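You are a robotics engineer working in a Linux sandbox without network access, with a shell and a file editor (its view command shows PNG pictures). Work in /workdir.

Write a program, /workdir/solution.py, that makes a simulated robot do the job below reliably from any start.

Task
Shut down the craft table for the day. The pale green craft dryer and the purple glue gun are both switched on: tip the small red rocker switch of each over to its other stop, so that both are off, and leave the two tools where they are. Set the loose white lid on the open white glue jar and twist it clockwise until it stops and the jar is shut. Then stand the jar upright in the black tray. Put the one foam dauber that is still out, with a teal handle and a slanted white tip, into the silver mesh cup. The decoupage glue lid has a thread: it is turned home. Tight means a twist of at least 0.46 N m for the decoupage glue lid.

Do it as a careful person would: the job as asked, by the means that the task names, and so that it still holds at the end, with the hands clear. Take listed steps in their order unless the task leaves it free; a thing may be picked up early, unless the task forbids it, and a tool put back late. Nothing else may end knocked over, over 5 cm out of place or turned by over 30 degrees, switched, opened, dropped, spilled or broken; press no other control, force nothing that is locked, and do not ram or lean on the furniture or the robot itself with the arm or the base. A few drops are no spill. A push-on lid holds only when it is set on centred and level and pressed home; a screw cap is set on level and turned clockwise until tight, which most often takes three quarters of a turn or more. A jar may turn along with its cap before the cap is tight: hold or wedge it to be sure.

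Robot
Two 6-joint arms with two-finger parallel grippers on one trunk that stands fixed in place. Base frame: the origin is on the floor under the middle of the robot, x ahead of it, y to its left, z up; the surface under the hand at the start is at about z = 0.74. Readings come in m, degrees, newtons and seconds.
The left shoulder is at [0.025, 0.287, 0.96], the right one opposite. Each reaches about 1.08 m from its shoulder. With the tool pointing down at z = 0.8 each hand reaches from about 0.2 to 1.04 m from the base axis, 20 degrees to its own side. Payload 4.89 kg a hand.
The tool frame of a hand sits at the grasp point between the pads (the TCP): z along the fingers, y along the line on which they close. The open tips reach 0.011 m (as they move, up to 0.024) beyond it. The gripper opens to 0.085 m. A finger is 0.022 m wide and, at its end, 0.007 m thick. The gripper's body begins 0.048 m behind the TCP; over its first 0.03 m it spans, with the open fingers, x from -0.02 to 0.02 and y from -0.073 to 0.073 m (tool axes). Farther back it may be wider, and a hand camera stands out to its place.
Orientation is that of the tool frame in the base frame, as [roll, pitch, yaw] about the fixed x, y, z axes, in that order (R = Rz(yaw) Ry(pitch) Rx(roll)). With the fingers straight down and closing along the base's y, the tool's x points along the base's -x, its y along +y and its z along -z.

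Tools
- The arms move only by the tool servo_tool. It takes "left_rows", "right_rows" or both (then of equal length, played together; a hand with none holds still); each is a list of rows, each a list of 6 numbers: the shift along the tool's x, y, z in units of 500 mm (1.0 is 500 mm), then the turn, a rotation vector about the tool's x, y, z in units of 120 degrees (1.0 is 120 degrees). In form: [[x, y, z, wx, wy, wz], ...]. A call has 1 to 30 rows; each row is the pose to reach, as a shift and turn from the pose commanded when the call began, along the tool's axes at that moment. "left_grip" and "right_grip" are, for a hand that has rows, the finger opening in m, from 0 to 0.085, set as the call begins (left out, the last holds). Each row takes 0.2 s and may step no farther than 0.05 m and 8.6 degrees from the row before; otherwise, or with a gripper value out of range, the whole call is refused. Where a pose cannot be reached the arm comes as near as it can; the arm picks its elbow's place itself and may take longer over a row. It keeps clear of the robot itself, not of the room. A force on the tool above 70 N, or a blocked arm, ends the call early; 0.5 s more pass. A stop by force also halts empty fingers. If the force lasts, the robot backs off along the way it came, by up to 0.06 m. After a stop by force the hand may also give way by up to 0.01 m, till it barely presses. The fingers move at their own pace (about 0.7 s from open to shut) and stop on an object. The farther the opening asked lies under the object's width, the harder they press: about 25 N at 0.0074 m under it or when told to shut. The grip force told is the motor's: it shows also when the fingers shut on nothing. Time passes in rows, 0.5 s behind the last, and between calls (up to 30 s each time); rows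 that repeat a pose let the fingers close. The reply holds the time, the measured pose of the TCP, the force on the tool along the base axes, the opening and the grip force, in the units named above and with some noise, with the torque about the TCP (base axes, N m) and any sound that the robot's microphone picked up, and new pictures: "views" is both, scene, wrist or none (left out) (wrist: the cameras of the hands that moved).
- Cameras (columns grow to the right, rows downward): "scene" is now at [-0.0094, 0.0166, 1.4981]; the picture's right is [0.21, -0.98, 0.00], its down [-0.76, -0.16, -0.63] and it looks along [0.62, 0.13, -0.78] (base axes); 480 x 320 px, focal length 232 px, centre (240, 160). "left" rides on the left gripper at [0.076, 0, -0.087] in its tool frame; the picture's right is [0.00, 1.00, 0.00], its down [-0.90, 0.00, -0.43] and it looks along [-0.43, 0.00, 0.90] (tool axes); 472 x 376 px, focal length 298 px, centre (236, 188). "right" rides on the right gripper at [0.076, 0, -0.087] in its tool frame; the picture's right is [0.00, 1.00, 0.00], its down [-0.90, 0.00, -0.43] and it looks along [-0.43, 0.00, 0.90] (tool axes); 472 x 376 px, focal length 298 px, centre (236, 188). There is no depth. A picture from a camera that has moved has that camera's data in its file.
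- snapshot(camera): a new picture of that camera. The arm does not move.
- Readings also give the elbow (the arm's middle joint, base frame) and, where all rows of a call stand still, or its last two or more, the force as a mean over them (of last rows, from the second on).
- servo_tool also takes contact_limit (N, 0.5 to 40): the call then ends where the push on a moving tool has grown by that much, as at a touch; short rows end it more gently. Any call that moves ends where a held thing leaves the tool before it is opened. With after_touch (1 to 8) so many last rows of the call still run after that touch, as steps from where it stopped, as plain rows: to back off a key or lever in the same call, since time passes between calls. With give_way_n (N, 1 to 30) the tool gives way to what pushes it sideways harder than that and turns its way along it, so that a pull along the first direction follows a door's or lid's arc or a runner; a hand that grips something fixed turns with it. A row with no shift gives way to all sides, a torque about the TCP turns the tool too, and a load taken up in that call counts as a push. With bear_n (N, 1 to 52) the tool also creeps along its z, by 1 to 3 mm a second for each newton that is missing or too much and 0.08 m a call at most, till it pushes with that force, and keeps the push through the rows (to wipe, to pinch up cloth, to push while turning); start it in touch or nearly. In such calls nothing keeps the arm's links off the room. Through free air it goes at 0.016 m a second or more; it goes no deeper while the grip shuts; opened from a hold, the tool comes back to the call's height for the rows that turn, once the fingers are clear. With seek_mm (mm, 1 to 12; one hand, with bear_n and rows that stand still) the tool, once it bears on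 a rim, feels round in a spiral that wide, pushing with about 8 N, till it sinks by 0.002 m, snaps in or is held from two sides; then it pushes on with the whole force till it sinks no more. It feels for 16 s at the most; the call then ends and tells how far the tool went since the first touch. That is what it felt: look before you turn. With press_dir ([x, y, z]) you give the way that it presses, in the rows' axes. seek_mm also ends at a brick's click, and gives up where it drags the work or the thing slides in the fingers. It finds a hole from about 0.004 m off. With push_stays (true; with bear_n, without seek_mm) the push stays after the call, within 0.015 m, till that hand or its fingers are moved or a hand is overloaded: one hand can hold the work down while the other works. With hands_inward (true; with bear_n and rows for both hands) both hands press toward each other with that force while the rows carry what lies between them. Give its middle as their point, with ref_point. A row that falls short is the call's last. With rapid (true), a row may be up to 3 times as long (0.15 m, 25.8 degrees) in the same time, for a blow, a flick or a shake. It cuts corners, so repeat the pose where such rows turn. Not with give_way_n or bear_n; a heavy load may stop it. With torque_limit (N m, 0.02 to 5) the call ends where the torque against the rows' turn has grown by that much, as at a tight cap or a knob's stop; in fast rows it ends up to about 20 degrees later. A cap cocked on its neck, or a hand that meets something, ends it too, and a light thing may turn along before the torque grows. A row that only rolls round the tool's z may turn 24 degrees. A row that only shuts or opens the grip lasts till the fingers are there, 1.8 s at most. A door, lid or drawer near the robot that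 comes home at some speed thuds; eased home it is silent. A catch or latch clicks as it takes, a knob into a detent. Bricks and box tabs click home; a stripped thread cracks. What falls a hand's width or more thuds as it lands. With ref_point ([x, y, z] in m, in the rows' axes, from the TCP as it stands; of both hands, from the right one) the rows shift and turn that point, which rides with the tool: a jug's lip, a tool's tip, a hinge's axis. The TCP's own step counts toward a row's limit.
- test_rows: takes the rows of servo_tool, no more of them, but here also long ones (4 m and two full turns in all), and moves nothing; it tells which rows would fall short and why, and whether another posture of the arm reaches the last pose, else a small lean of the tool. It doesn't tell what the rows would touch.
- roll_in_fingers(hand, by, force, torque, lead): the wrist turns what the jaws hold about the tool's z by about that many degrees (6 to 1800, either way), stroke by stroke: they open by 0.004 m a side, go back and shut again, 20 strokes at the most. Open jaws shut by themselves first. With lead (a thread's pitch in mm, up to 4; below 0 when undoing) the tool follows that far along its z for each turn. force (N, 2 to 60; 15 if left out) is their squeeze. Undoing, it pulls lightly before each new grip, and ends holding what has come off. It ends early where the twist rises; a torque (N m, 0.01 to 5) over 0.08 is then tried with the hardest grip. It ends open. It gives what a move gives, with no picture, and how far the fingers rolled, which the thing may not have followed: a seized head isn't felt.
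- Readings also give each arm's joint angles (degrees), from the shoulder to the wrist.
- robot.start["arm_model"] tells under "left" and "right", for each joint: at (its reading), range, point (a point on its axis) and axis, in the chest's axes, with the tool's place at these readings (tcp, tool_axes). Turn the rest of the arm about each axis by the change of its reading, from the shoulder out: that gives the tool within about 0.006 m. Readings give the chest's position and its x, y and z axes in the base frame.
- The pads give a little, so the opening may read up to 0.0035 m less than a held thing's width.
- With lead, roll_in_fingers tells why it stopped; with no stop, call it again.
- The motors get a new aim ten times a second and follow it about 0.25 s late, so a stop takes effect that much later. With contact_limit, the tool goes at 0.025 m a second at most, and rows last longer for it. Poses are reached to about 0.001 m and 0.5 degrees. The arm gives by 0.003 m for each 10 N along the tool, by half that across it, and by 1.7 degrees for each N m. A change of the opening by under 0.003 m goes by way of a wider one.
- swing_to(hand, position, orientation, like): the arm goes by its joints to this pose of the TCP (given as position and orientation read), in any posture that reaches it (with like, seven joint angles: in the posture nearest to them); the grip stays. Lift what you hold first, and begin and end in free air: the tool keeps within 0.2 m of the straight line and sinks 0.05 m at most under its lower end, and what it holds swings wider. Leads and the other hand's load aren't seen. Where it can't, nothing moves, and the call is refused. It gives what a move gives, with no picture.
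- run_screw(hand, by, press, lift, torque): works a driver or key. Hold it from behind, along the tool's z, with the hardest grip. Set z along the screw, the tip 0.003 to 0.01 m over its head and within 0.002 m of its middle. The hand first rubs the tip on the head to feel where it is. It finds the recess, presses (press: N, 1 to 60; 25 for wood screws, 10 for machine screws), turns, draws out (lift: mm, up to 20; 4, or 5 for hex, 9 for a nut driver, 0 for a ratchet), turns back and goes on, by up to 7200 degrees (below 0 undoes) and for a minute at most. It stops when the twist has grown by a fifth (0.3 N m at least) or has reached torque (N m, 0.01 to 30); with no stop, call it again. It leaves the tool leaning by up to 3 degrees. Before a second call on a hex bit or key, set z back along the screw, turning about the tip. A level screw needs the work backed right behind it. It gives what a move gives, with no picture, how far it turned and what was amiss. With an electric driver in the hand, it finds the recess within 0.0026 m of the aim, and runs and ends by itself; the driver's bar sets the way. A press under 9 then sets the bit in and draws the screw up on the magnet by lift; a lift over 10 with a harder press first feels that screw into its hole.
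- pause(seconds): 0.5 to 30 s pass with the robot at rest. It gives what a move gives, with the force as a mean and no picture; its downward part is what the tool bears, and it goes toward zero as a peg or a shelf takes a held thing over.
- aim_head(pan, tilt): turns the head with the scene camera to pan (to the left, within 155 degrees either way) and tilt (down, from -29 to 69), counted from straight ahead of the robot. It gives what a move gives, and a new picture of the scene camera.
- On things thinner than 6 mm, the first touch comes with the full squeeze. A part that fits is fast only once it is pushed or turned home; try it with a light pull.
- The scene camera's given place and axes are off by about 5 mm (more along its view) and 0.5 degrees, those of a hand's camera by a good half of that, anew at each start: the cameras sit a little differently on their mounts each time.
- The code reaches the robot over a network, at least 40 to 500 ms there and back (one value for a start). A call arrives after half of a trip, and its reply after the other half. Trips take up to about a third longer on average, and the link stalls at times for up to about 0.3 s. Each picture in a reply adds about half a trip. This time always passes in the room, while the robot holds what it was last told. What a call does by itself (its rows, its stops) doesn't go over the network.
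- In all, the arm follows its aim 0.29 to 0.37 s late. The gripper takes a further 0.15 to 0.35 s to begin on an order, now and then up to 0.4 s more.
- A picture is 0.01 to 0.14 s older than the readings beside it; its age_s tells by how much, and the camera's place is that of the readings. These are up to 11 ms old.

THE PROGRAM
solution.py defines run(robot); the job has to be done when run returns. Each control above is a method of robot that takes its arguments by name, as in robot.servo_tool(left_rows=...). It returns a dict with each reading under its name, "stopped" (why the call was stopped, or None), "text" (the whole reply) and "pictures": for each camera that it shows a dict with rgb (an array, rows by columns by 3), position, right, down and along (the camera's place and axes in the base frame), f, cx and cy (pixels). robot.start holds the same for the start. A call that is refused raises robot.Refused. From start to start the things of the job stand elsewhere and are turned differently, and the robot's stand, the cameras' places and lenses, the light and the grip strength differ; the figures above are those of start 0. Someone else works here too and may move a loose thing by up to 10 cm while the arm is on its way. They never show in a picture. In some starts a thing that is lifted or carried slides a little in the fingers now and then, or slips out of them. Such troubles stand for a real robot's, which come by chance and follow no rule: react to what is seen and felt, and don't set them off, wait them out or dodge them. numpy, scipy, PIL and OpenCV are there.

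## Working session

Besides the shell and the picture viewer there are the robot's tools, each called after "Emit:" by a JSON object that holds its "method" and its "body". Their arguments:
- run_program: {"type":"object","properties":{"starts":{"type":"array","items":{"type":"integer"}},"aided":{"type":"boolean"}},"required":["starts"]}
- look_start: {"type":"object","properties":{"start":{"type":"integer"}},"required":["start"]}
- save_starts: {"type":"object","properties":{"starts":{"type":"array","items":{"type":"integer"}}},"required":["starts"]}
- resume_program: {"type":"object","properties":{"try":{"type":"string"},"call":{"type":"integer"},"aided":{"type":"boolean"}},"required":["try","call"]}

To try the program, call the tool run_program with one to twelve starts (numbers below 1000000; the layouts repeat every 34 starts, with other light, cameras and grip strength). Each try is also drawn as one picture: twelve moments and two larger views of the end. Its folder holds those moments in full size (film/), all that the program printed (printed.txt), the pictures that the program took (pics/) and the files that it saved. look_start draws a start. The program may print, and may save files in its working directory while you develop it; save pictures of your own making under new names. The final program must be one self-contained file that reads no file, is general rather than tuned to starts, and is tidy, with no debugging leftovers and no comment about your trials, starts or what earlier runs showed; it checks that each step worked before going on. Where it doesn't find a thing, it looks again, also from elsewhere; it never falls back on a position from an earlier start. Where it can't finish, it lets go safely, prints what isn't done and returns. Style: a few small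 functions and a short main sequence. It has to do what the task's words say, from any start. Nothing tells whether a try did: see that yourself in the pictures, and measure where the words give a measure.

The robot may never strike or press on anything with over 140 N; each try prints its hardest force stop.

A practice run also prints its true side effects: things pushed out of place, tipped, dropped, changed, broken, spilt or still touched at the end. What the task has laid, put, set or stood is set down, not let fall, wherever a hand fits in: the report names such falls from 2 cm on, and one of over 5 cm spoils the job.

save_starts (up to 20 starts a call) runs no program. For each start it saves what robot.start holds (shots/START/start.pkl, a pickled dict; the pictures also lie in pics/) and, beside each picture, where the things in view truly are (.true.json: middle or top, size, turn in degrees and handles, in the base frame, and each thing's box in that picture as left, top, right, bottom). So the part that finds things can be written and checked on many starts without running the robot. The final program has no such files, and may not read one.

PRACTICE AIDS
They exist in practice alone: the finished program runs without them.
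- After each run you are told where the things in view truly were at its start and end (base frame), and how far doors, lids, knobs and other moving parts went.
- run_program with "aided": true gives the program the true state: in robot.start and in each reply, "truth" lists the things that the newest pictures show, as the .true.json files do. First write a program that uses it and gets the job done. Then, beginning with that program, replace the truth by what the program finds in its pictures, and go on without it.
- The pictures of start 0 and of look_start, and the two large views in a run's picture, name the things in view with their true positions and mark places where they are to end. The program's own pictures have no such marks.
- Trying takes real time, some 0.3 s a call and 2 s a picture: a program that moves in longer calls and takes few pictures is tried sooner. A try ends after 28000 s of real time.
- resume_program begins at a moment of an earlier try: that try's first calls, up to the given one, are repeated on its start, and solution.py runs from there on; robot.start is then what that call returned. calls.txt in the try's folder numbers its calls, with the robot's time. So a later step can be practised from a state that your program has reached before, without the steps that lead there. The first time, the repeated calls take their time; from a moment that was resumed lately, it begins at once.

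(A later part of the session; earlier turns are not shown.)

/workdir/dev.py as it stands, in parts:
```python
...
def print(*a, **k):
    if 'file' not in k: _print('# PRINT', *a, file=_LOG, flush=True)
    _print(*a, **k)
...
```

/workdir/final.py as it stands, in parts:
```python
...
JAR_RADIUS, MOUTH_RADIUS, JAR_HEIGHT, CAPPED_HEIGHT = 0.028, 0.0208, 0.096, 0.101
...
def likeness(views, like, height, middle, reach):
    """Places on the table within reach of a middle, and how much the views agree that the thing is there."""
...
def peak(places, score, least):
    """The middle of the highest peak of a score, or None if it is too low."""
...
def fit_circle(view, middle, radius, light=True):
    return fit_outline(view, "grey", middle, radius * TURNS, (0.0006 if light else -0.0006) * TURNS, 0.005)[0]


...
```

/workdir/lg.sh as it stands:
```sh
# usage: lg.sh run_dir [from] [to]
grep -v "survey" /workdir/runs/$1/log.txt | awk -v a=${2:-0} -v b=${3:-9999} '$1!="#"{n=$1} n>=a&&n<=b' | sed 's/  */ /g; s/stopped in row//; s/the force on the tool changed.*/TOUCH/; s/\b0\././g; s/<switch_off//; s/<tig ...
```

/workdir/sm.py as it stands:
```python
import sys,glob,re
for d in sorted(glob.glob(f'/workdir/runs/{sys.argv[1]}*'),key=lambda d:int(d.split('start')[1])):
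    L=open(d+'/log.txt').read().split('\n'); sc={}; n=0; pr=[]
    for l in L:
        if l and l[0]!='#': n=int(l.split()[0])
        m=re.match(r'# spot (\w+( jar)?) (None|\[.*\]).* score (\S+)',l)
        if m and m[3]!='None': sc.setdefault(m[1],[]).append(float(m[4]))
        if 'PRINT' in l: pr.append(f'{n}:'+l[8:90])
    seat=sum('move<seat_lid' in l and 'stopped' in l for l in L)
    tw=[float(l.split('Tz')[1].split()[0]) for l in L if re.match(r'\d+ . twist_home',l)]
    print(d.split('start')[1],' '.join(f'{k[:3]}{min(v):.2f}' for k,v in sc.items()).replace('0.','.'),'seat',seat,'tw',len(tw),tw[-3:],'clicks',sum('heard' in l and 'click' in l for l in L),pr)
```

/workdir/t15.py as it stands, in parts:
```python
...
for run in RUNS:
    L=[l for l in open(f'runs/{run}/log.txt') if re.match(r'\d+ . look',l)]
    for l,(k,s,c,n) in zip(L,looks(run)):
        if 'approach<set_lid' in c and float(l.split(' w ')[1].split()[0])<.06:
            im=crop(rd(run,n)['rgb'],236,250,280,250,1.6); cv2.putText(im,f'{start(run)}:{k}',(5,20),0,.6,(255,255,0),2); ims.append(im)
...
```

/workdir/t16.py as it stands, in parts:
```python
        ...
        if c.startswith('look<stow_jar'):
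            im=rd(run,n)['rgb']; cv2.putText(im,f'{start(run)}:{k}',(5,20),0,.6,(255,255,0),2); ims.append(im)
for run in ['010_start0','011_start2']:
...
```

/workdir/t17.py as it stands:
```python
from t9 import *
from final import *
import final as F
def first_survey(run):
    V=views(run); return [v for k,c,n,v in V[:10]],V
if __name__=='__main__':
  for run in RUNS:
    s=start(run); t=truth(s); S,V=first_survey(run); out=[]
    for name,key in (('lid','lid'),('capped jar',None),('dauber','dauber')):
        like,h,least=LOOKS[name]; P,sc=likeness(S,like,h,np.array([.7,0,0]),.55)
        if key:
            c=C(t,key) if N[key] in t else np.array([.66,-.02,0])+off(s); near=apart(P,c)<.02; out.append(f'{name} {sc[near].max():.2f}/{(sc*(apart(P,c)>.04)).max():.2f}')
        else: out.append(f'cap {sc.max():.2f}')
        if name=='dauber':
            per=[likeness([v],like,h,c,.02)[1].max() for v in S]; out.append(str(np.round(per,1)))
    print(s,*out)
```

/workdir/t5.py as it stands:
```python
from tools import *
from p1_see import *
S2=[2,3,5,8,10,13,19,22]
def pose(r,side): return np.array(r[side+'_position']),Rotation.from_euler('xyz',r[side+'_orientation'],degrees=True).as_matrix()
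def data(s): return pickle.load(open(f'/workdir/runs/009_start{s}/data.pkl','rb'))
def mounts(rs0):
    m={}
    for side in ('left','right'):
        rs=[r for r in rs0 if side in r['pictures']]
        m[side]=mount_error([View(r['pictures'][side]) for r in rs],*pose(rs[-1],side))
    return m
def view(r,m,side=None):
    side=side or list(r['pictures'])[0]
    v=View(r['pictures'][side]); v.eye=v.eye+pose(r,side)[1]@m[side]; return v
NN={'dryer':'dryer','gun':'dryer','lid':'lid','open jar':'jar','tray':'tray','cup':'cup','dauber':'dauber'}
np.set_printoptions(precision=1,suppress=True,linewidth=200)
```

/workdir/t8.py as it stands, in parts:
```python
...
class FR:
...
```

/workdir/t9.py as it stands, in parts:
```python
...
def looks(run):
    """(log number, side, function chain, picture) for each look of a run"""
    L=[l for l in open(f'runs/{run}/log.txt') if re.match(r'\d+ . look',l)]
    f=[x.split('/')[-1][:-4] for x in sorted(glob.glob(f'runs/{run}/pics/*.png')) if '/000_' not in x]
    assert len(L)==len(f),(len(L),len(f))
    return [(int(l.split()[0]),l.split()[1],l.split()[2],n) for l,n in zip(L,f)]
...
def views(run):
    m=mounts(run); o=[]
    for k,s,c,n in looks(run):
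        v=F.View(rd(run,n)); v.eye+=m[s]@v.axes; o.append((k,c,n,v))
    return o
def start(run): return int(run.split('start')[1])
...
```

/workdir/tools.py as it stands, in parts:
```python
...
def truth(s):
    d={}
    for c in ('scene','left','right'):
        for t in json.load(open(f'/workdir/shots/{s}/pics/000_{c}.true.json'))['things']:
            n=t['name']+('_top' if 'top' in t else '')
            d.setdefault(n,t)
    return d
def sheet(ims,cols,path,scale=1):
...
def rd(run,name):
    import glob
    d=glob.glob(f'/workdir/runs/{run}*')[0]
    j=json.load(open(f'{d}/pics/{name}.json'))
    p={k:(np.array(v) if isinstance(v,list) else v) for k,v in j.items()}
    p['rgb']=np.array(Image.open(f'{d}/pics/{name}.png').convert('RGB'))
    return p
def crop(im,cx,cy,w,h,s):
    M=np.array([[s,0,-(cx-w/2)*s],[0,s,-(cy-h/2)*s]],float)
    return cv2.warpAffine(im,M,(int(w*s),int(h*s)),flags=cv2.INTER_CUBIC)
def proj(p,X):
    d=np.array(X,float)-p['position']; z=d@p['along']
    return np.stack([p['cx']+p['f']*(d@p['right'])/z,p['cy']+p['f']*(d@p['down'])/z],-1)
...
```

Emit:
{"method": "run_program", "body": {"starts": [1,4,6,7,8,9,10,19,22,37]}}

```text
start 1: the program ran to its end; ended at 1229 s after 477 calls; force stops 0; side effects: none; picture: runs/014_start1/film.png
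truly, at the start (base frame, m): craft dryer switch middle [0.946, -0.226, 0.801], turned to 10.0 degrees (shut -10.0, open 10.0); glue gun switch middle [1.019, -0.005, 0.753], turned to 10.0 degrees (shut -10.0, open 10.0); decoupage glue jar middle [0.548, -0.188, 0.788], turned -48.0 degrees; black drip tray top [0.355, -0.088, 0.743], turned -95.0 degrees; chisel foam dauber middle [0.617, -0.324, 0.76], turned 103.0 degrees; mesh pen cup middle [0.868, 0.239, 0.792], turned -90.0 degrees; chisel foam dauber head middle [0.618, -0.328, 0.803]; masking tape roll middle [0.47, 0.15, 0.746], turned -90.0 degrees; house-shaped wooden box middle [0.693, 0.211, 0.758], turned -130.0 degrees; red house plaque middle [0.689, 0.207, 0.749], turned -130.0 degrees; black candle holder middle [0.788, 0.22, 0.799], turned -90.0 degrees; decoupage glue lid middle [0.66, -0.02, 0.747], turned -90.0 degrees; white o letter middle [0.764, -0.301, 0.743], turned -94.0 degrees; round foam dauber head middle [0.852, 0.228, 0.804]; white h letter middle [0.76, -0.241, 0.743], turned -87.0 degrees; red h letter middle [0.76, 0.015, 0.743], turned -86.0 degrees
truly, at the end (base frame, m): glue gun switch middle [1.019, -0.005, 0.753], turned to -10.0 degrees (shut -10.0, open 10.0); decoupage glue jar middle [0.546, -0.187, 0.788], turned -52.0 degrees; black drip tray top [0.355, -0.088, 0.743], turned -95.0 degrees; mesh pen cup middle [0.871, 0.231, 0.792], turned -97.0 degrees; decoupage glue lid middle [0.546, -0.187, 0.832], turned -71.0 degrees
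truly, parts that move: craft dryer switch turns from -10 (shut) to 10 (open) degrees: 10 at the start, -10 to 10 on the way, -10 at the end; glue gun switch turns from -10 (shut) to 10 (open) degrees: 10 at the start, -10 to 10 on the way, -10 at the end; glue stick in the gun slides from 0 (shut) to 48 (open) mm: 0 at the start, 0 to 0 on the way, 0 at the end; glue gun trigger turns from 0 (shut) to 16 (open) degrees: -0 at the start, -0 to -0 on the way, -0 at the end
Setback: the tray is not where it was
Setback: the tray is not where it was
Setback: the tray is not where it was
Setback: the tray is not where it was
Setback: the tray is not where it was
Setback: the dauber is not in the cup
Setback: the dauber is not to be seen
Setback: the dauber is not to be seen
Setback: the fingers did not get hold of it
Setback: the dauber is not to be seen
Not done: stand the jar in the tray; put the dauber into the cup

start 4: the program ran to its end; ended at 433 s after 181 calls; force stops 0; side effects: none; picture: runs/014_start4/film.png
truly, at the start (base frame, m): craft dryer switch middle [0.946, -0.226, 0.801], turned to 10.0 degrees (shut -10.0, open 10.0); glue gun switch middle [1.019, -0.005, 0.753], turned to 10.0 degrees (shut -10.0, open 10.0); decoupage glue jar middle [0.519, -0.197, 0.788], turned 22.0 degrees; black drip tray top [0.388, 0.014, 0.743], turned 96.0 degrees; chisel foam dauber middle [0.519, -0.328, 0.76], turned 87.0 degrees; mesh pen cup middle [0.868, 0.239, 0.792], turned -90.0 degrees; chisel foam dauber head middle [0.518, -0.332, 0.803]; masking tape roll middle [0.47, 0.15, 0.746], turned -90.0 degrees; house-shaped wooden box middle [0.693, 0.211, 0.758], turned -130.0 degrees; red house plaque middle [0.689, 0.207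, 0.749], turned -130.0 degrees; black candle holder middle [0.788, 0.22, 0.799], turned -90.0 degrees; black drip tray middle [0.389, 0.014, 0.748], turned 96.0 degrees; decoupage glue lid middle [0.66, -0.02, 0.747], turned -90.0 degrees; round foam dauber head middle [0.852, 0.228, 0.804]
truly, at the end (base frame, m): glue gun switch middle [1.019, -0.005, 0.753], turned to -10.0 degrees (shut -10.0, open 10.0); decoupage glue jar middle [0.385, 0.015, 0.792], turned 22.0 degrees; chisel foam dauber middle [0.887, 0.226, 0.764], turned -26.0 degrees; mesh pen cup middle [0.87, 0.236, 0.792], turned -91.0 degrees
truly, parts that move: craft dryer switch turns from -10 (shut) to 10 (open) degrees: 10 at the start, -10 to 10 on the way, -10 at the end; glue gun switch turns from -10 (shut) to 10 (open) degrees: 10 at the start, -10 to 10 on the way, -10 at the end; glue stick in the gun slides from 0 (shut) to 48 (open) mm: 0 at the start, 0 to 0 on the way, 0 at the end; glue gun trigger turns from 0 (shut) to 16 (open) degrees: -0 at the start, -0 to -0 on the way, -0 at the end
All done.

start 6: the program ran to its end; ended at 518 s after 229 calls; force stops 0; side effects: none; picture: runs/014_start6/film.png
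truly, at the start (base frame, m): craft dryer switch middle [0.896, -0.176, 0.801], turned to 10.0 degrees (shut -10.0, open 10.0); glue gun switch middle [0.969, 0.045, 0.753], turned to 10.0 degrees (shut -10.0, open 10.0); decoupage glue jar middle [0.507, 0.052, 0.788], turned 134.0 degrees; black drip tray top [0.367, 0.002, 0.743], turned 4.0 degrees; chisel foam dauber middle [0.514, -0.097, 0.76], turned 156.0 degrees; mesh pen cup middle [0.818, 0.289, 0.792], turned -90.0 degrees; chisel foam dauber head middle [0.517, -0.099, 0.803]; masking tape roll middle [0.42, 0.2, 0.746], turned -90.0 degrees; house-shaped wooden box middle [0.643, 0.261, 0.758], turned -130.0 degrees; red house plaque middle [0.639, 0.257, 0.749], turned -130.0 degrees; black candle holder middle [0.737, 0.27, 0.799], turned -90.0 degrees; round foam dauber head middle [0.802, 0.278, 0.804]; decoupage glue lid middle [0.61, 0.03, 0.747], turned -90.0 degrees; white h letter middle [0.71, -0.191, 0.743], turned -87.0 degrees; green o letter middle [0.71, -0.123, 0.743], turned -84.0 degrees
truly, at the end (base frame, m): craft dryer switch middle [0.896, -0.176, 0.801], turned to -10.0 degrees (shut -10.0, open 10.0); decoupage glue jar middle [0.367, -0.002, 0.792], turned 133.0 degrees; chisel foam dauber middle [0.835, 0.274, 0.764], turned 121.0 degrees; mesh pen cup middle [0.819, 0.286, 0.792], turned -92.0 degrees; masking tape roll middle [0.42, 0.2, 0.746], turned -90.0 degrees
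truly, parts that move: craft dryer switch turns from -10 (shut) to 10 (open) degrees: 10 at the start, -10 to 10 on the way, -10 at the end; glue gun switch turns from -10 (shut) to 10 (open) degrees: 10 at the start, -10 to 10 on the way, -10 at the end; glue stick in the gun slides from 0 (shut) to 48 (open) mm: 0 at the start, 0 to 0 on the way, 0 at the end; glue gun trigger turns from 0 (shut) to 16 (open) degrees: -0 at the start, -0 to -0 on the way, -0 at the end
Setback: the lid does not go on
All done.

start 7: the program ran to its end; ended at 668 s after 271 calls; force stops 0; side effects: none; picture: runs/014_start7/film.png
truly, at the start (base frame, m): craft dryer switch middle [0.896, -0.176, 0.801], turned to 10.0 degrees (shut -10.0, open 10.0); glue gun switch middle [0.969, 0.045, 0.753], turned to 10.0 degrees (shut -10.0, open 10.0); decoupage glue jar middle [0.495, 0.087, 0.788], turned -29.0 degrees; black drip tray top [0.297, 0.132, 0.743], turned -8.0 degrees; chisel foam dauber middle [0.621, -0.053, 0.76], turned -172.0 degrees; mesh pen cup middle [0.818, 0.289, 0.792], turned -90.0 degrees; house-shaped wooden box middle [0.643, 0.261, 0.758], turned -130.0 degrees; masking tape roll middle [0.42, 0.2, 0.746], turned -90.0 degrees; red house plaque middle [0.639, 0.257, 0.749], turned -130.0 degrees; black candle holder middle [0.738, 0.27, 0.799], turned -90.0 degrees
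truly, at the end (base frame, m): craft dryer switch middle [0.896, -0.176, 0.801], turned to -10.0 degrees (shut -10.0, open 10.0); glue gun switch middle [0.969, 0.045, 0.753], turned to -10.0 degrees (shut -10.0, open 10.0); decoupage glue jar middle [0.298, 0.131, 0.792], turned -37.0 degrees; mesh pen cup middle [0.822, 0.285, 0.792], turned -92.0 degrees; decoupage glue lid middle [0.298, 0.131, 0.836], turned -91.0 degrees; masking tape roll middle [0.42, 0.2, 0.746], turned -90.0 degrees
truly, parts that move: craft dryer switch turns from -10 (shut) to 10 (open) degrees: 10 at the start, -10 to 10 on the way, -10 at the end; glue gun switch turns from -10 (shut) to 10 (open) degrees: 10 at the start, -10 to 10 on the way, -10 at the end; glue stick in the gun slides from 0 (shut) to 48 (open) mm: 0 at the start, 0 to 0 on the way, 0 at the end; glue gun trigger turns from 0 (shut) to 16 (open) degrees: -0 at the start, -0 to -0 on the way, -0 at the end
Setback: the dauber is not in the cup
Setback: the dauber is not to be seen
Setback: the dauber is not to be seen
Setback: the dauber is not to be seen
Setback: the dauber is not to be seen
Not done: put the dauber into the cup

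start 8: the program ran to its end; ended at 412 s after 170 calls; force stops 0; side effects: none; picture: runs/014_start8/film.png
truly, at the start (base frame, m): craft dryer switch middle [0.946, -0.226, 0.801], turned to 10.0 degrees (shut -10.0, open 10.0); glue gun switch middle [1.019, -0.005, 0.753], turned to 10.0 degrees (shut -10.0, open 10.0); decoupage glue jar middle [0.529, -0.075, 0.788], turned 83.0 degrees; black drip tray top [0.352, -0.136, 0.743], turned 39.0 degrees; chisel foam dauber middle [0.538, -0.311, 0.76], turned 53.0 degrees; mesh pen cup middle [0.868, 0.239, 0.792], turned -90.0 degrees; chisel foam dauber head middle [0.536, -0.314, 0.803]; house-shaped wooden box middle [0.693, 0.211, 0.758], turned -130.0 degrees; red house plaque middle [0.689, 0.207, 0.749], turned -130.0 degrees; black candle holder middle [0.788, 0.22, 0.799], turned -90.0 degrees; masking tape roll middle [0.47, 0.15, 0.746], turned -90.0 degrees; white o letter middle [0.764, -0.301, 0.743], turned -94.0 degrees; white h letter middle [0.76, -0.241, 0.743], turned -87.0 degrees; round foam dauber head middle [0.852, 0.228, 0.804]; short foam dauber head middle [0.867, 0.258, 0.793]; green o letter middle [0.76, -0.173, 0.743], turned -84.0 degrees
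truly, at the end (base frame, m): decoupage glue jar middle [0.35, -0.137, 0.792], turned 77.0 degrees; black drip tray top [0.352, -0.136, 0.743], turned 39.0 degrees; chisel foam dauber middle [0.884, 0.226, 0.764], turned -43.0 degrees; mesh pen cup middle [0.869, 0.236, 0.792], turned -92.0 degrees; decoupage glue lid middle [0.35, -0.137, 0.836], turned -87.0 degrees
truly, parts that move: craft dryer switch turns from -10 (shut) to 10 (open) degrees: 10 at the start, -10 to 10 on the way, -10 at the end; glue gun switch turns from -10 (shut) to 10 (open) degrees: 10 at the start, -10 to 10 on the way, -10 at the end; glue stick in the gun slides from 0 (shut) to 48 (open) mm: 0 at the start, 0 to 0 on the way, 0 at the end; glue gun trigger turns from 0 (shut) to 16 (open) degrees: -0 at the start, -0 to -0 on the way, -0 at the end
All done.

start 9: the program ran to its end; ended at 389 s after 175 calls; force stops 0; side effects: none; picture: runs/014_start9/film.png
truly, at the start (base frame, m): craft dryer switch middle [0.896, -0.176, 0.801], turned to 10.0 degrees (shut -10.0, open 10.0); glue gun switch middle [0.969, 0.045, 0.753], turned to 10.0 degrees (shut -10.0, open 10.0); decoupage glue jar middle [0.563, -0.15, 0.788], turned 18.0 degrees; black drip tray top [0.3, -0.075, 0.743], turned 149.0 degrees; chisel foam dauber middle [0.521, -0.08, 0.76], turned -44.0 degrees; mesh pen cup middle [0.818, 0.289, 0.792], turned -90.0 degrees; chisel foam dauber head middle [0.519, -0.077, 0.803]; house-shaped wooden box middle [0.643, 0.261, 0.758], turned -130.0 degrees; white o letter middle [0.714, -0.251, 0.743], turned -94.0 degrees; masking tape roll middle [0.42, 0.2, 0.746], turned -90.0 degrees; red house plaque middle [0.639, 0.257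, 0.749], turned -130.0 degrees; white h letter middle [0.71, -0.191, 0.743], turned -87.0 degrees; black candle holder middle [0.738, 0.27, 0.799], turned -90.0 degrees; green o letter middle [0.71, -0.123, 0.743], turned -84.0 degrees; black drip tray middle [0.301, -0.074, 0.748], turned 149.0 degrees
truly, at the end (base frame, m): craft dryer switch middle [0.896, -0.176, 0.801], turned to -10.0 degrees (shut -10.0, open 10.0); decoupage glue jar middle [0.309, -0.074, 0.792], turned 9.0 degrees; black drip tray top [0.3, -0.075, 0.743], turned 149.0 degrees; chisel foam dauber middle [0.838, 0.28, 0.764], turned -75.0 degrees; mesh pen cup middle [0.82, 0.287, 0.792], turned -90.0 degrees; masking tape roll middle [0.42, 0.2, 0.746], turned -90.0 degrees; decoupage glue lid middle [0.309, -0.074, 0.836], turned -90.0 degrees
truly, parts that move: craft dryer switch turns from -10 (shut) to 10 (open) degrees: 10 at the start, -10 to 10 on the way, -10 at the end; glue gun switch turns from -10 (shut) to 10 (open) degrees: 10 at the start, -10 to 10 on the way, -10 at the end; glue stick in the gun slides from 0 (shut) to 48 (open) mm: 0 at the start, 0 to 0 on the way, 0 at the end; glue gun trigger turns from 0 (shut) to 16 (open) degrees: -0 at the start, -0 to -0 on the way, -0 at the end
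All done.

start 10: the program ran to its end; ended at 566 s after 208 calls; force stops 0; side effects: none; picture: runs/014_start10/film.png
truly, at the start (base frame, m): craft dryer switch middle [0.896, -0.176, 0.801], turned to 10.0 degrees (shut -10.0, open 10.0); decoupage glue jar middle [0.522, -0.144, 0.788], turned -10.0 degrees; black drip tray top [0.306, -0.029, 0.743], turned 161.0 degrees; chisel foam dauber middle [0.65, -0.053, 0.76], turned 48.0 degrees; mesh pen cup middle [0.818, 0.289, 0.792], turned -90.0 degrees; chisel foam dauber head middle [0.647, -0.056, 0.803]; white o letter middle [0.714, -0.251, 0.743], turned -94.0 degrees; white h letter middle [0.71, -0.191, 0.743], turned -87.0 degrees; house-shaped wooden box middle [0.643, 0.261, 0.758], turned -130.0 degrees; red house plaque middle [0.639, 0.257, 0.749], turned -130.0 degrees; masking tape roll middle [0.42, 0.2, 0.746], turned -90.0 degrees; green o letter middle [0.71, -0.123, 0.743], turned -84.0 degrees; black candle holder middle [0.738, 0.27, 0.799], turned -90.0 degrees; decoupage glue lid middle [0.61, 0.03, 0.747], turned -90.0 degrees; green h letter middle [0.714, -0.063, 0.743], turned -92.0 degrees; round foam dauber head middle [0.802, 0.278, 0.804]
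truly, at the end (base frame, m): glue gun switch middle [0.969, 0.045, 0.753], turned to -10.0 degrees (shut -10.0, open 10.0); decoupage glue jar middle [0.522, -0.144, 0.788], turned -10.0 degrees; black drip tray top [0.306, -0.029, 0.743], turned 161.0 degrees; chisel foam dauber middle [0.842, 0.277, 0.764], turned -27.0 degrees; mesh pen cup middle [0.823, 0.286, 0.792], turned -88.0 degrees; masking tape roll middle [0.42, 0.2, 0.746], turned -90.0 degrees
truly, parts that move: craft dryer switch turns from -10 (shut) to 10 (open) degrees: 10 at the start, -10 to 10 on the way, -10 at the end; glue gun trigger turns from 0 (shut) to 16 (open) degrees: -0 at the start, -0 to -0 on the way, -0 at the end; glue gun switch turns from -10 (shut) to 10 (open) degrees: 10 at the start, -10 to 10 on the way, -10 at the end; glue stick in the gun slides from 0 (shut) to 48 (open) mm: 0 at the start, 0 to 0 on the way, 0 at the end
Setback: it slipped out of the fingers
Setback: the lid is not to be seen
Setback: the lid is not to be seen
Setback: the lid is not to be seen
Setback: the lid is not to be seen
Not done: set the lid on the jar; twist the lid tight; stand the jar in the tray

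start 19: the program ran to its end; ended at 369 s after 168 calls; force stops 0; side effects: none; picture: runs/014_start19/film.png
truly, at the start (base frame, m): craft dryer switch middle [0.896, -0.076, 0.801], turned to 10.0 degrees (shut -10.0, open 10.0); glue gun switch middle [0.969, 0.145, 0.753], turned to 10.0 degrees (shut -10.0, open 10.0); decoupage glue jar middle [0.628, -0.038, 0.788], turned 0.0 degrees; black drip tray top [0.464, -0.005, 0.743], turned 18.0 degrees; chisel foam dauber middle [0.603, -0.131, 0.76], turned -135.0 degrees; mesh pen cup middle [0.818, 0.389, 0.792], turned -90.0 degrees; chisel foam dauber head middle [0.606, -0.129, 0.803]; house-shaped wooden box middle [0.643, 0.361, 0.758], turned -130.0 degrees; red house plaque middle [0.639, 0.357, 0.749], turned -130.0 degrees; masking tape roll middle [0.42, 0.3, 0.746], turned -90.0 degrees; black candle holder middle [0.738, 0.37, 0.799], turned -90.0 degrees; decoupage glue lid middle [0.61, 0.13, 0.747], turned -90.0 degrees; white o letter middle [0.714, -0.151, 0.743], turned -94.0 degrees; black drip tray middle [0.464, -0.007, 0.748], turned 18.0 degrees; round foam dauber head middle [0.802, 0.378, 0.804]; red h letter middle [0.71, 0.165, 0.743], turned -86.0 degrees
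truly, at the end (base frame, m): glue gun switch middle [0.969, 0.145, 0.753], turned to -10.0 degrees (shut -10.0, open 10.0); decoupage glue jar middle [0.465, -0.004, 0.792], turned 0.0 degrees; chisel foam dauber middle [0.838, 0.38, 0.765], turned -167.0 degrees; mesh pen cup middle [0.82, 0.388, 0.792], turned -90.0 degrees; masking tape roll middle [0.42, 0.3, 0.746], turned -90.0 degrees; house-shaped wooden box middle [0.643, 0.361, 0.758], turned -130.0 degrees; red house plaque middle [0.639, 0.357, 0.749], turned -130.0 degrees
truly, parts that move: craft dryer switch turns from -10 (shut) to 10 (open) degrees: 10 at the start, -10 to 10 on the way, -10 at the end; glue gun switch turns from -10 (shut) to 10 (open) degrees: 10 at the start, -10 to 10 on the way, -10 at the end; glue gun trigger turns from 0 (shut) to 16 (open) degrees: -0 at the start, -0 to -0 on the way, -0 at the end; glue stick in the gun slides from 0 (shut) to 48 (open) mm: 0 at the start, 0 to 0 on the way, 0 at the end; top left craft chest drawer slides from 0 (shut) to 343 (open) mm: 0 at the start, 0 to 0 on the way, 0 at the end
All done.

start 22: the program ran to its end; ended at 715 s after 260 calls; force stops 0; side effects: none; picture: runs/014_start22/film.png
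truly, at the start (base frame, m): craft dryer switch middle [0.896, -0.226, 0.801], turned to 10.0 degrees (shut -10.0, open 10.0); glue gun switch middle [0.969, -0.005, 0.753], turned to 10.0 degrees (shut -10.0, open 10.0); decoupage glue jar middle [0.497, -0.13, 0.788], turned 66.0 degrees; black drip tray top [0.294, 0.176, 0.743], turned 176.0 degrees; chisel foam dauber middle [0.571, -0.078, 0.76], turned -2.0 degrees; mesh pen cup middle [1.032, 0.225, 0.792], turned 89.0 degrees; chisel foam dauber head middle [0.567, -0.078, 0.803]; black candle holder middle [0.738, 0.22, 0.799], turned -90.0 degrees; house-shaped wooden box middle [0.643, 0.211, 0.758], turned -130.0 degrees; red house plaque middle [0.639, 0.207, 0.749], turned -130.0 degrees; masking tape roll middle [0.42, 0.15, 0.746], turned -90.0 degrees; decoupage glue lid middle [0.61, -0.02, 0.747], turned -90.0 degrees; green o letter middle [0.71, -0.173, 0.743], turned -84.0 degrees; white h letter middle [0.71, -0.241, 0.743], turned -87.0 degrees; green h letter middle [0.714, -0.113, 0.743], turned -92.0 degrees; white o letter middle [0.714, -0.301, 0.743], turned -94.0 degrees
truly, at the end (base frame, m): craft dryer switch middle [0.896, -0.226, 0.801], turned to -10.0 degrees (shut -10.0, open 10.0); glue gun switch middle [0.969, -0.005, 0.753], turned to -10.0 degrees (shut -10.0, open 10.0); decoupage glue jar middle [0.299, 0.179, 0.792], turned 66.0 degrees; black drip tray top [0.294, 0.176, 0.743], turned 176.0 degrees; chisel foam dauber middle [0.571, -0.078, 0.76], turned -2.0 degrees; mesh pen cup middle [1.036, 0.226, 0.792], turned 90.0 degrees; decoupage glue lid middle [0.299, 0.179, 0.836], turned -80.0 degrees; black drip tray middle [0.294, 0.177, 0.748], turned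 176.0 degrees; masking tape roll middle [0.42, 0.15, 0.746], turned -90.0 degrees
truly, parts that move: craft dryer switch turns from -10 (shut) to 10 (open) degrees: 10 at the start, -10 to 10 on the way, -10 at the end; glue gun switch turns from -10 (shut) to 10 (open) degrees: 10 at the start, -10 to 10 on the way, -10 at the end; glue stick in the gun slides from 0 (shut) to 48 (open) mm: 0 at the start, 0 to 0 on the way, 0 at the end; glue gun trigger turns from 0 (shut) to 16 (open) degrees: -0 at the start, -0 to -0 on the way, -0 at the end
Setback: no hand can get there
Setback: no hand can get there
Setback: no hand can get there
Setback: no hand can get there
Setback: no hand can get there
Not done: put the dauber into the cup

start 37: the program ran to its end; ended at 412 s after 171 calls; force stops 0; side effects: none; picture: runs/014_start37/film.png
truly, at the start (base frame, m): craft dryer switch middle [0.896, -0.276, 0.801], turned to 10.0 degrees (shut -10.0, open 10.0); glue gun switch middle [0.969, -0.055, 0.753], turned to 10.0 degrees (shut -10.0, open 10.0); decoupage glue jar middle [0.607, -0.24, 0.788], turned -98.0 degrees; black drip tray top [0.345, -0.133, 0.743], turned 25.0 degrees; chisel foam dauber middle [0.496, -0.001, 0.76], turned -16.0 degrees; mesh pen cup middle [0.818, 0.189, 0.792], turned -90.0 degrees; chisel foam dauber head middle [0.493, 0.0, 0.803]; house-shaped wooden box middle [0.643, 0.161, 0.758], turned -130.0 degrees; red house plaque middle [0.639, 0.157, 0.749], turned -130.0 degrees; black candle holder middle [0.737, 0.17, 0.799], turned -90.0 degrees; masking tape roll middle [0.42, 0.1, 0.746], turned -90.0 degrees; round foam dauber head middle [0.802, 0.178, 0.804]; decoupage glue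 lid middle [0.61, -0.07, 0.747], turned -90.0 degrees; short foam dauber head middle [0.817, 0.208, 0.793]; red h letter middle [0.71, -0.035, 0.743], turned -86.0 degrees; white h letter middle [0.71, -0.291, 0.743], turned -87.0 degrees
truly, at the end (base frame, m): glue gun switch middle [0.969, -0.055, 0.753], turned to -10.0 degrees (shut -10.0, open 10.0); decoupage glue jar middle [0.347, -0.133, 0.792], turned -100.0 degrees; black drip tray top [0.345, -0.133, 0.743], turned 25.0 degrees; mesh pen cup middle [0.822, 0.186, 0.792], turned -91.0 degrees; decoupage glue lid middle [0.347, -0.133, 0.836], turned -83.0 degrees
truly, parts that move: craft dryer switch turns from -10 (shut) to 10 (open) degrees: 10 at the start, -10 to 10 on the way, -10 at the end; glue gun switch turns from -10 (shut) to 10 (open) degrees: 10 at the start, -10 to 10 on the way, -10 at the end; glue gun trigger turns from 0 (shut) to 16 (open) degrees: -0 at the start, -0 to -0 on the way, -0 at the end; glue stick in the gun slides from 0 (shut) to 48 (open) mm: 0 at the start, 0 to 0 on the way, 0 at the end
All done.
```

```bash
cd /workdir; python3 sm.py 014
```

```text
1 dry.63 gun.46 lid.84 ope.49 tra.56 cup.59 dau.11 cap.47 seat 2 tw 20 [0.06, 0.65, 0.74] clicks 2 ['143:Setback: the tray is not where it was', '186:Setback: the tray is not where it was', '228:Setback: the tray is not where it was', '275:Setback: the tray is not where it was', '316:Setback: the tray is not where it was', '366:Setback: the dauber is not in the cup', '390:Setback: the dauber is not to be seen', '413:Setback: the dauber is not to be seen', '450:Setback: the fingers did not get hold of it', '477:Setback: the dauber is not to be seen', '477:Not done: stand the jar in the tray; put the dauber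 into the cup']
4 dry.62 gun.56 lid.84 ope.61 tra.62 cup.53 dau.29 cap.37 seat 2 tw 22 [0.58, 0.5, 0.84] clicks 2 ['181:All done.']
6 dry.55 gun.64 lid.84 ope.34 tra.62 cup.48 dau.44 cap.68 seat 8 tw 21 [0.59, 0.63, 0.73] clicks 2 ['86:Setback: the lid does not go on', '229:All done.']
7 dry.53 gun.50 lid.84 ope.41 tra.64 cup.50 dau.09 cap.82 seat 1 tw 22 [0.7, 0.43, 0.8] clicks 2 ['168:Setback: the dauber is not in the cup', '198:Setback: the dauber is not to be seen', '224:Setback: the dauber is not to be seen', '248:Setback: the dauber is not to be seen', '271:Setback: the dauber is not to be seen', '271:Not done: put the dauber into the cup']
8 dry.66 gun.57 lid.84 ope.54 tra.61 cup.55 dau.25 cap.37 seat 1 tw 21 [0.54, 0.66, 0.77] clicks 2 ['170:All done.']
9 dry.52 gun.59 lid.84 ope.75 tra.60 cup.56 dau.36 cap.58 seat 1 tw 22 [0.69, 0.49, 0.75] clicks 2 ['175:All done.']
10 dry.49 gun.48 lid.84 ope.76 tra.62 cup.51 dau.44 seat 0 tw 0 [] clicks 2 ['62:Setback: it slipped out of the fingers', '89:Setback: the lid is not to be seen', '113:Setback: the lid is not to be seen', '137:Setback: the lid is not to be seen', '162:Setback: the lid is not to be seen', '208:Not done: set the lid on the jar; twist the lid tight; stand the jar in the tray']
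19 dry.67 gun.47 lid.84 ope.64 tra.62 cup.54 dau.51 cap.76 seat 1 tw 20 [0.02, 0.57, 0.73] clicks 2 ['168:All done.']
22 dry.69 gun.59 lid.84 ope.59 tra.64 cup.22 dau.44 cap.84 seat 1 tw 21 [0.55, 0.64, 0.7] clicks 2 ['143:Setback: no hand can get there', '171:Setback: no hand can get there', '201:Setback: no hand can get there', '229:Setback: no hand can get there', '258:Setback: no hand can get there', '260:Not done: put the dauber into the cup']
37 dry.66 gun.41 lid.84 ope.77 tra.61 cup.55 dau.11 cap.65 seat 1 tw 24 [0.56, 0.54, 0.72] clicks 2 ['171:All done.']
```

```bash
cd /workdir; sh lg.sh 014_start10 56 63 | grep -v "spot \(dry\|gun\|tray\|cup\|daub\)"; sh lg.sh 014_start6 58 72 | grep -v "spot \(dry\|gun\|tray\|cup\|daub\)"; sh lg.sh 014_start1 138 143 | head -12; grep "fit black" runs/014_*/log.txt | sed 's/runs.014_start//; s/.log.txt:# fit black//' | awk '{printf "%s | ", $0} END{print ""}' | sed 's/  */ /g; s/\[[^]]*0.748 *\]//g' | cut -c1-2500; cat > t22.py <<'E'
from t9 import *
ims=[]
for k,s,c,n in looks('014_start10'):
    if 62<k<89: ims.append(rd('014_start10',n)['rgb'])
ims=[ims[i] for i in (0,1,5,6,8)]
for k,s,c,n in looks('014_start1'):
    if k==143: ims.append(rd('014_start1',n)['rgb'])
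for k,s,c,n in looks('014_start7'):
    if k==168: ims.append(rd('014_start7',n)['rgb'])
for k,s,c,n in looks('014_start1'):
    if 'approach<stow_d' in c and k>413: ims.append(rd('014_start1',n)['rgb'])
sheet(ims[:7]+ims[-1:],4,'o.png')
E
python3 t22.py
```

```text
56 l move<travel<approach [.6078 .029 .9707] F [-.8 . . ] Tz -.01 w .0855 .0 
57 l move<travel<approach [.6112 .0292 .8553] F [-.6 .4 -.3] Tz .02 w .0855 .0 
58 l look<approach [.6111 .0292 .8554] F [ .5 -.4 -.3] Tz .03 w .0855 .1 
# spot lid [.6098 .0301 .755 ] score .84
# fit grey [.6102 .0302 .755 ] .0 .77 moved [.3796 .1323]
59 l move<settle [.608 .0334 .7637] F [ .5 -.5 .2] Tz .02 w .0702 .0 
60 l move<settle [.6101 .0305 .7637] F [-.6 .3 -.7] Tz .0 w .0702 .1 
61 l grip<take [.6103 .0306 .7638] F [. . .2] Tz -.03 w .0503 23.2 
62 l move<travel<approach [.6104 .0309 .9689] F [ .2 -.4 -.4] Tz .03 w .0 19.5  7 (left hand): the held thing left the tool; the commanded pose is now the measured one
# PRINT Setback: it slipped out of the fingers
# spot lid None score .45
# spot open jar [ .5204 -.1425 .836 ] score .84
# spot capped jar None score .22
# PRINT Setback: the lid is not to be seen
# spot lid None score .48
# spot open jar [ .5212 -.143 .836 ] score .76
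# spot capped jar None score .28
# PRINT Setback: the lid is not to be seen
# spot lid None score .51
# spot open jar [ .5204 -.1424 .836 ] score .85
# spot capped jar None score .26
# PRINT Setback: the lid is not to be seen
# spot lid None score .48
# spot open jar [ .5206 -.143 .836 ] score .79
# spot capped jar None score .25
# PRINT Setback: the lid is not to be seen
# spot lid None score .51
# spot open jar [ .5211 -.1425 .836 ] score .83
# spot capped jar None score .27
# choose left [.8176 .2895 .837 ] yaw/lean/roll -66 0 0 cpu 1.4
58 l grip<take [.6096 .0304 .7648] F [-.5 -.4 .1] Tz .02 w .0505 41.5 
59 l move<travel<approach [.6091 .0315 .9713] F [ .2 -.8 -.3] Tz .04 w .0505 41.6 
60 l move<travel<approach [.5058 .0521 .9696] F [-.7 .5 .3] Tz .0 w .0505 42.3 
61 l move<travel<approach [.5059 .0519 .9516] F [ .4 -.7 -.3] Tz .0 w .0505 41.7 
62 l look<approach [.5059 .0519 .9515] F [-.3 .8 -.8] Tz .0 w .0505 41.4 
# spot open jar [.5002 .0486 .836 ] score .44
# fit grey [.5008 .0506 .836 ] .0 .33 moved [.6071 1.9304]
63 l move<settle<seat_lid [.5022 .051 .8651] F [ 1. -.1 .1] Tz -.01 w .0505 41.5 
64 l move<settle<seat_lid [.501 .0508 .8653] F [ .6 .3 -.1] Tz .02 w .0505 41.6 
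65 l move<seat_lid [.5014 .0507 .8606] F [-.1 -.4 .8] Tz -.06 w .0505 41.7  3 (left hand): TOUCH
66 l move<seat_lid [.5002 .0516 .8699] F [-.2 .1 . ] Tz -.02 w .0505 41.4 
67 l move<settle<seat_lid [.4982 .0507 .8648] F [. .4 .1] Tz .01 w .0505 42.2 
68 l move<settle<seat_lid [.4983 .0496 .865 ] F [-.8 -.3 -.5] Tz .0 w .0505 41.9 
69 l move<settle<seat_lid [.4993 .0498 .8647] F [-.2 . -.4] Tz .04 w .0505 41.5 
70 l move<seat_lid [.4995 .0496 .8608] F [.3 .1 1.6] Tz .0 w .0505 42.1  3 (left hand): TOUCH
71 l move<seat_lid [.4991 .0508 .8708] F [-.9 .9 .4] Tz -.02 w .0505 41.6 
72 l move<settle<seat_lid [.5017 .052 .8653] F [-.9 -.2 .5] Tz -.01 w .0505 42.0 
138 r move<settle [ .5493 -.1876 .8132] F [-.2 -.1 -.3] Tz .03 w .0804 .1 
139 r move<settle [ .5492 -.1874 .8141] F [ .8 -.4 .3] Tz -.01 w .0804 .1 
140 r grip<take [ .5492 -.1874 .8142] F [ .1 -.1 .2] Tz .0 w .0552 35.2 
141 r move [ .5474 -.1875 .8593] F [ .7 -.2 -1.7] Tz -.02 w .0552 34.7 
142 r move [ .354 -.0885 .8565] F [ .5 .6 -2.1] Tz .04 w .0542 32.3 
143 r look [ .3543 -.0887 .8565] F [-.7 .2 -2. ] Tz .0 w .0542 32.5 
# fit black [ .3268 -.0879 .748 ] -1.2 .74 moved [-26.4799 2.2169]
# PRINT Setback: the tray is not where it was
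# spot dryer [ .9421 -.2286 .803 ] 8 score .71
# spot gun [ 1.0166 -.0085 .754 ] -2 score .64
# spot lid None score .5
# spot open jar None score .32
1  -1.6 1.0 moved [ 5.3416 -1.3083] | 1  -1.2 0.74 moved [-26.4799 2.2169] | 1  -1.7 1.0 moved [ 5.9915 -0.8433] | 1  -3.9 0.74 moved [-28.9564 2.8725] | 1  -1.5 1.0 moved [7.8377 0.8068] | 1  -1.9 0.74 moved [-28.1711 2.2188] | 1  -2.0 1.0 moved [ 4.8933 -1.6529] | 1  -4.2 0.72 moved [-24.9923 2.9733] | 1  -1.0 1.0 moved [ 4.2929 -0.4566] | 1  -2.9 0.75 moved [-28.6464 3.0284] | 19  107.9 1.0 moved [-4.3844 -0.3418] | 19  105.2 0.82 moved [4.276 3.8474] | 19  104.4 0.87 moved [ 1.5913 -1.6809] | 22  85.4 1.0 moved [ 1.0599 -0.9525] | 22  84.1 0.8 moved [6.2203 1.8518] | 22  85.4 0.87 moved [-6.1073 -2.6306] | 37  114.6 1.0 moved [-4.9671 0.1065] | 37  110.6 0.75 moved [3.8362 1.3167] | 37  115.1 0.9 moved [ 7.015 -2.5998] | 4  4.6 1.0 moved [-3.0284 1.3503] | 4  5.8 0.67 moved [-4.0398 1.6445] | 4  4.9 1.0 moved [ 5.4984 -5.7132] | 6  93.8 1.0 moved [-4.3087 -1.3251] | 6  96.1 0.82 moved [ 1.4166 -0.8937] | 6  93.0 0.9 moved [ 7.3969 -1.002 ] | 7  83.0 1.0 moved [ 1.9657 -0.5482] | 7  86.0 0.88 moved [2.8753 2.1544] | 7  81.4 0.9 moved [ 6.2595 -1.0085] | 8  128.2 1.0 moved [ 0.8246 -4.3853] | 8  126.9 0.75 moved [-0.8675 2.0096] | 8  129.1 0.92 moved [6.38 5.5498] | 9  59.7 1.0 moved [2.3383 1.1374] | 9  58.4 0.87 moved [ 9.1591 -1.6398] | 9  62.8 0.87 moved [-5.1025 1.9797] | 
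```

View /workdir/o.png

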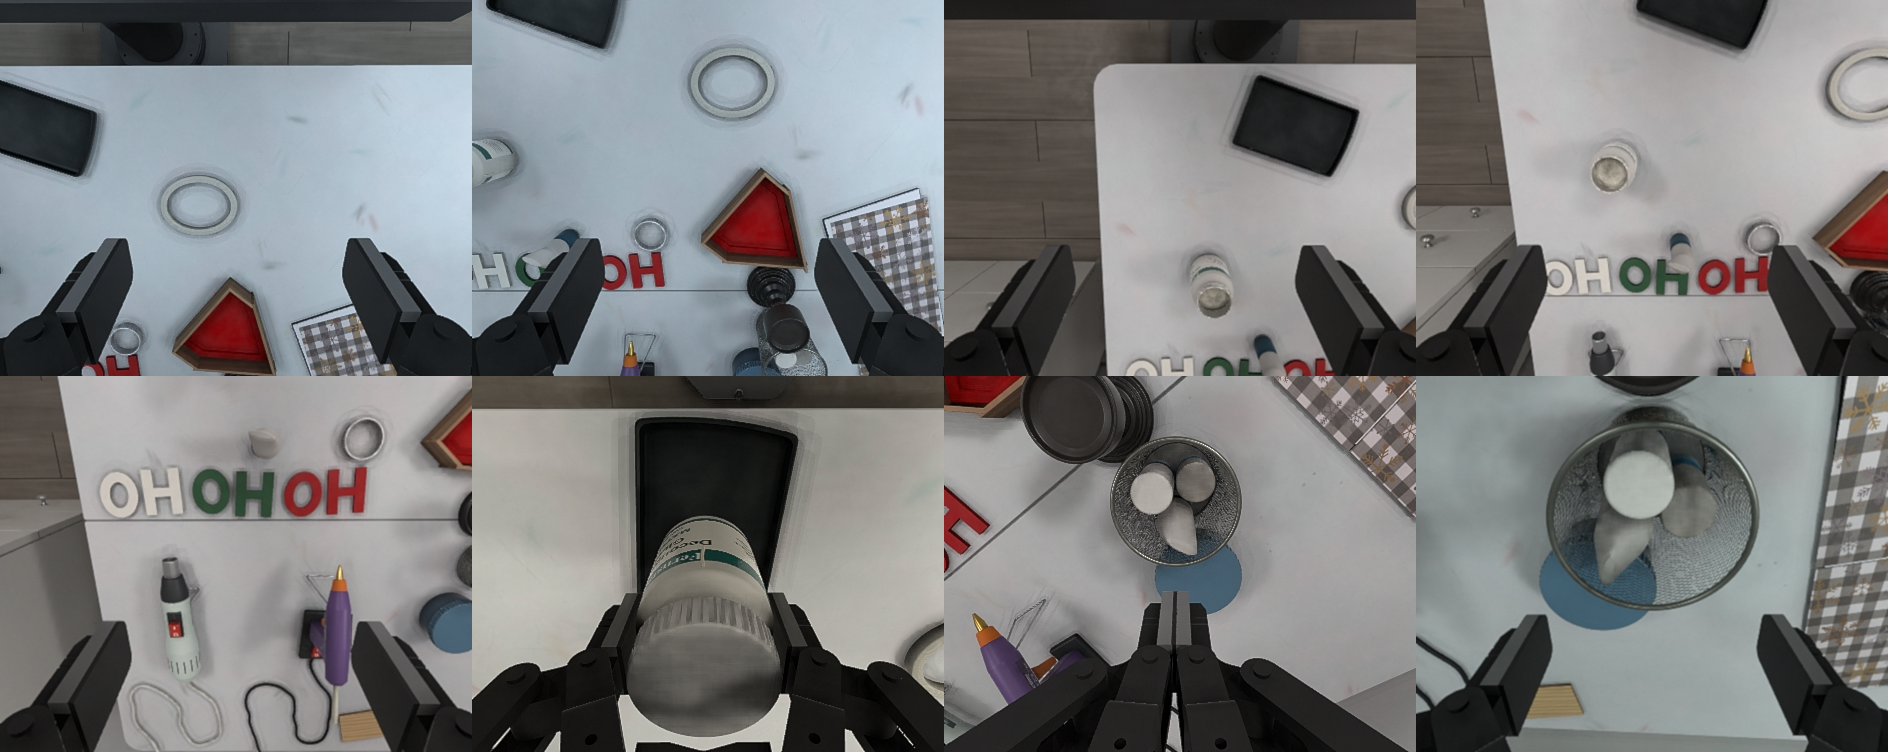

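```bash
cd /workdir; cat > t23.py <<'E'
from t17 import *
from t8 import FR,show
import glob
ims=[]
R=[d.split('/')[-1] for d in sorted(glob.glob('runs/014_*'),key=start)]
for run in R:
    L=[l for l in open(f'runs/{run}/log.txt') if re.match(r'\d+ . look',l)]; jar=C(truth(start(run)%34),'jar'); jar[2]=.836
    for l,(k,c,n,v) in zip(L,views(run)):
        if 'approach<set_lid' in c and float(l.split(' w ')[1].split()[0])<.06:
            P,sc=likeness([v],like_open_jar,.096,jar,.14); p=peak(P,sc,.1); p[2]=.836; f=fit_circle(v,p,MOUTH_RADIUS,False)
            print(start(run),k,round(sc.max(),2),np.round((p-jar)[:2]*1000,1),np.round((f-jar)[:2]*1000,1))
            pic=rd(run,n); uv=proj(pic,jar); im=crop(pic['rgb'],uv[0],uv[1]+15,110,130,2.2); cv2.putText(im,f'{start(run)}:{k}',(5,20),0,.6,(255,0,0),2); ims.append(im)
sheet(ims,5,'o.png')
E
python3 t23.py; sh lg.sh 014_start22 138 144 | head -12;  grep -h "spot dauber" runs/014*/log.txt | awk '{printf "%s ", $NF}'
```

```text
1 65 0.46 [-0.7 -1. ] [ 0.1 -0.4]
4 63 0.57 [-2.5 -0.1] [ 0.1 -0.2]
6 62 0.47 [-4.6 -3.2] [-0.3  0.1]
6 126 0.36 [1.4 0.7] [1.1 0.2]
7 62 0.43 [-1.4 -3.9] [0.3 1.5]
8 65 0.64 [-1.8  0.2] [-0.2  0.4]
9 67 0.76 [0.  0.2] [0.1 0.8]
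19 64 0.77 [-0.3  0.3] [ 0.1 -0.1]
22 60 0.65 [-1.8  1. ] [-0.6  0.6]
37 62 0.75 [-0.8  0.5] [0.1 0.8]
138 l look [.2962 .1792 .9795] F [ .3 -.2 .7] Tz .02 w .0807 .1 
# spot capped jar [.3005 .1795 .841 ] score .84
# fit black [.2909 .1764 .748 ] 85.4 .87 moved [-6.1073 -2.6306]
139 l move<travel<park [.2962 .1795 .969 ] F [ .7 . -.4] Tz -.01 w .0807 .1 
140 l move<travel<park [.3613 .419 1.1006] F [ . .5 -.2] Tz .0 w .0851 .0 
# choose left [1.0241 .2259 .847 ] yaw/lean/roll 6 30 0 cpu 7.5
141 l move<travel<approach [.9597 .2195 .9716] F [.3 .3 .3] Tz -.01 w .0851 .0 
142 l move<travel<approach [.9594 .2192 .9608] F [-.1 .1 -.2] Tz .02 w .0851 .1 
143 l look<approach [.9594 .2192 .9607] F [.3 .5 .1] Tz .04 w .0851 .0 
# spot cup [1.036 .228 .843] score .71
# PRINT Setback: no hand can get there
# spot dryer [ .8911 -.2253 .803 ] 5 score .72
0.5 0.39 0.41 0.39 0.5 0.36 0.84 0.11 0.03 0.06 0.16 0.21 0.22 0.04 0.44 0.47 0.44 0.49 0.48 0.53 0.61 0.03 0.51 0.55 0.02 0.45 0.54 0.46 0.44 0.45 0.11 0.51 0.03 0.29 0.46 0.01 0.44 0.44 0.56 0.04 0.44 0.56 0.09 0.22 0.0 0.07 0.07 0.06 0.25 0.49 0.02 0.36 0.51 0.03 
```

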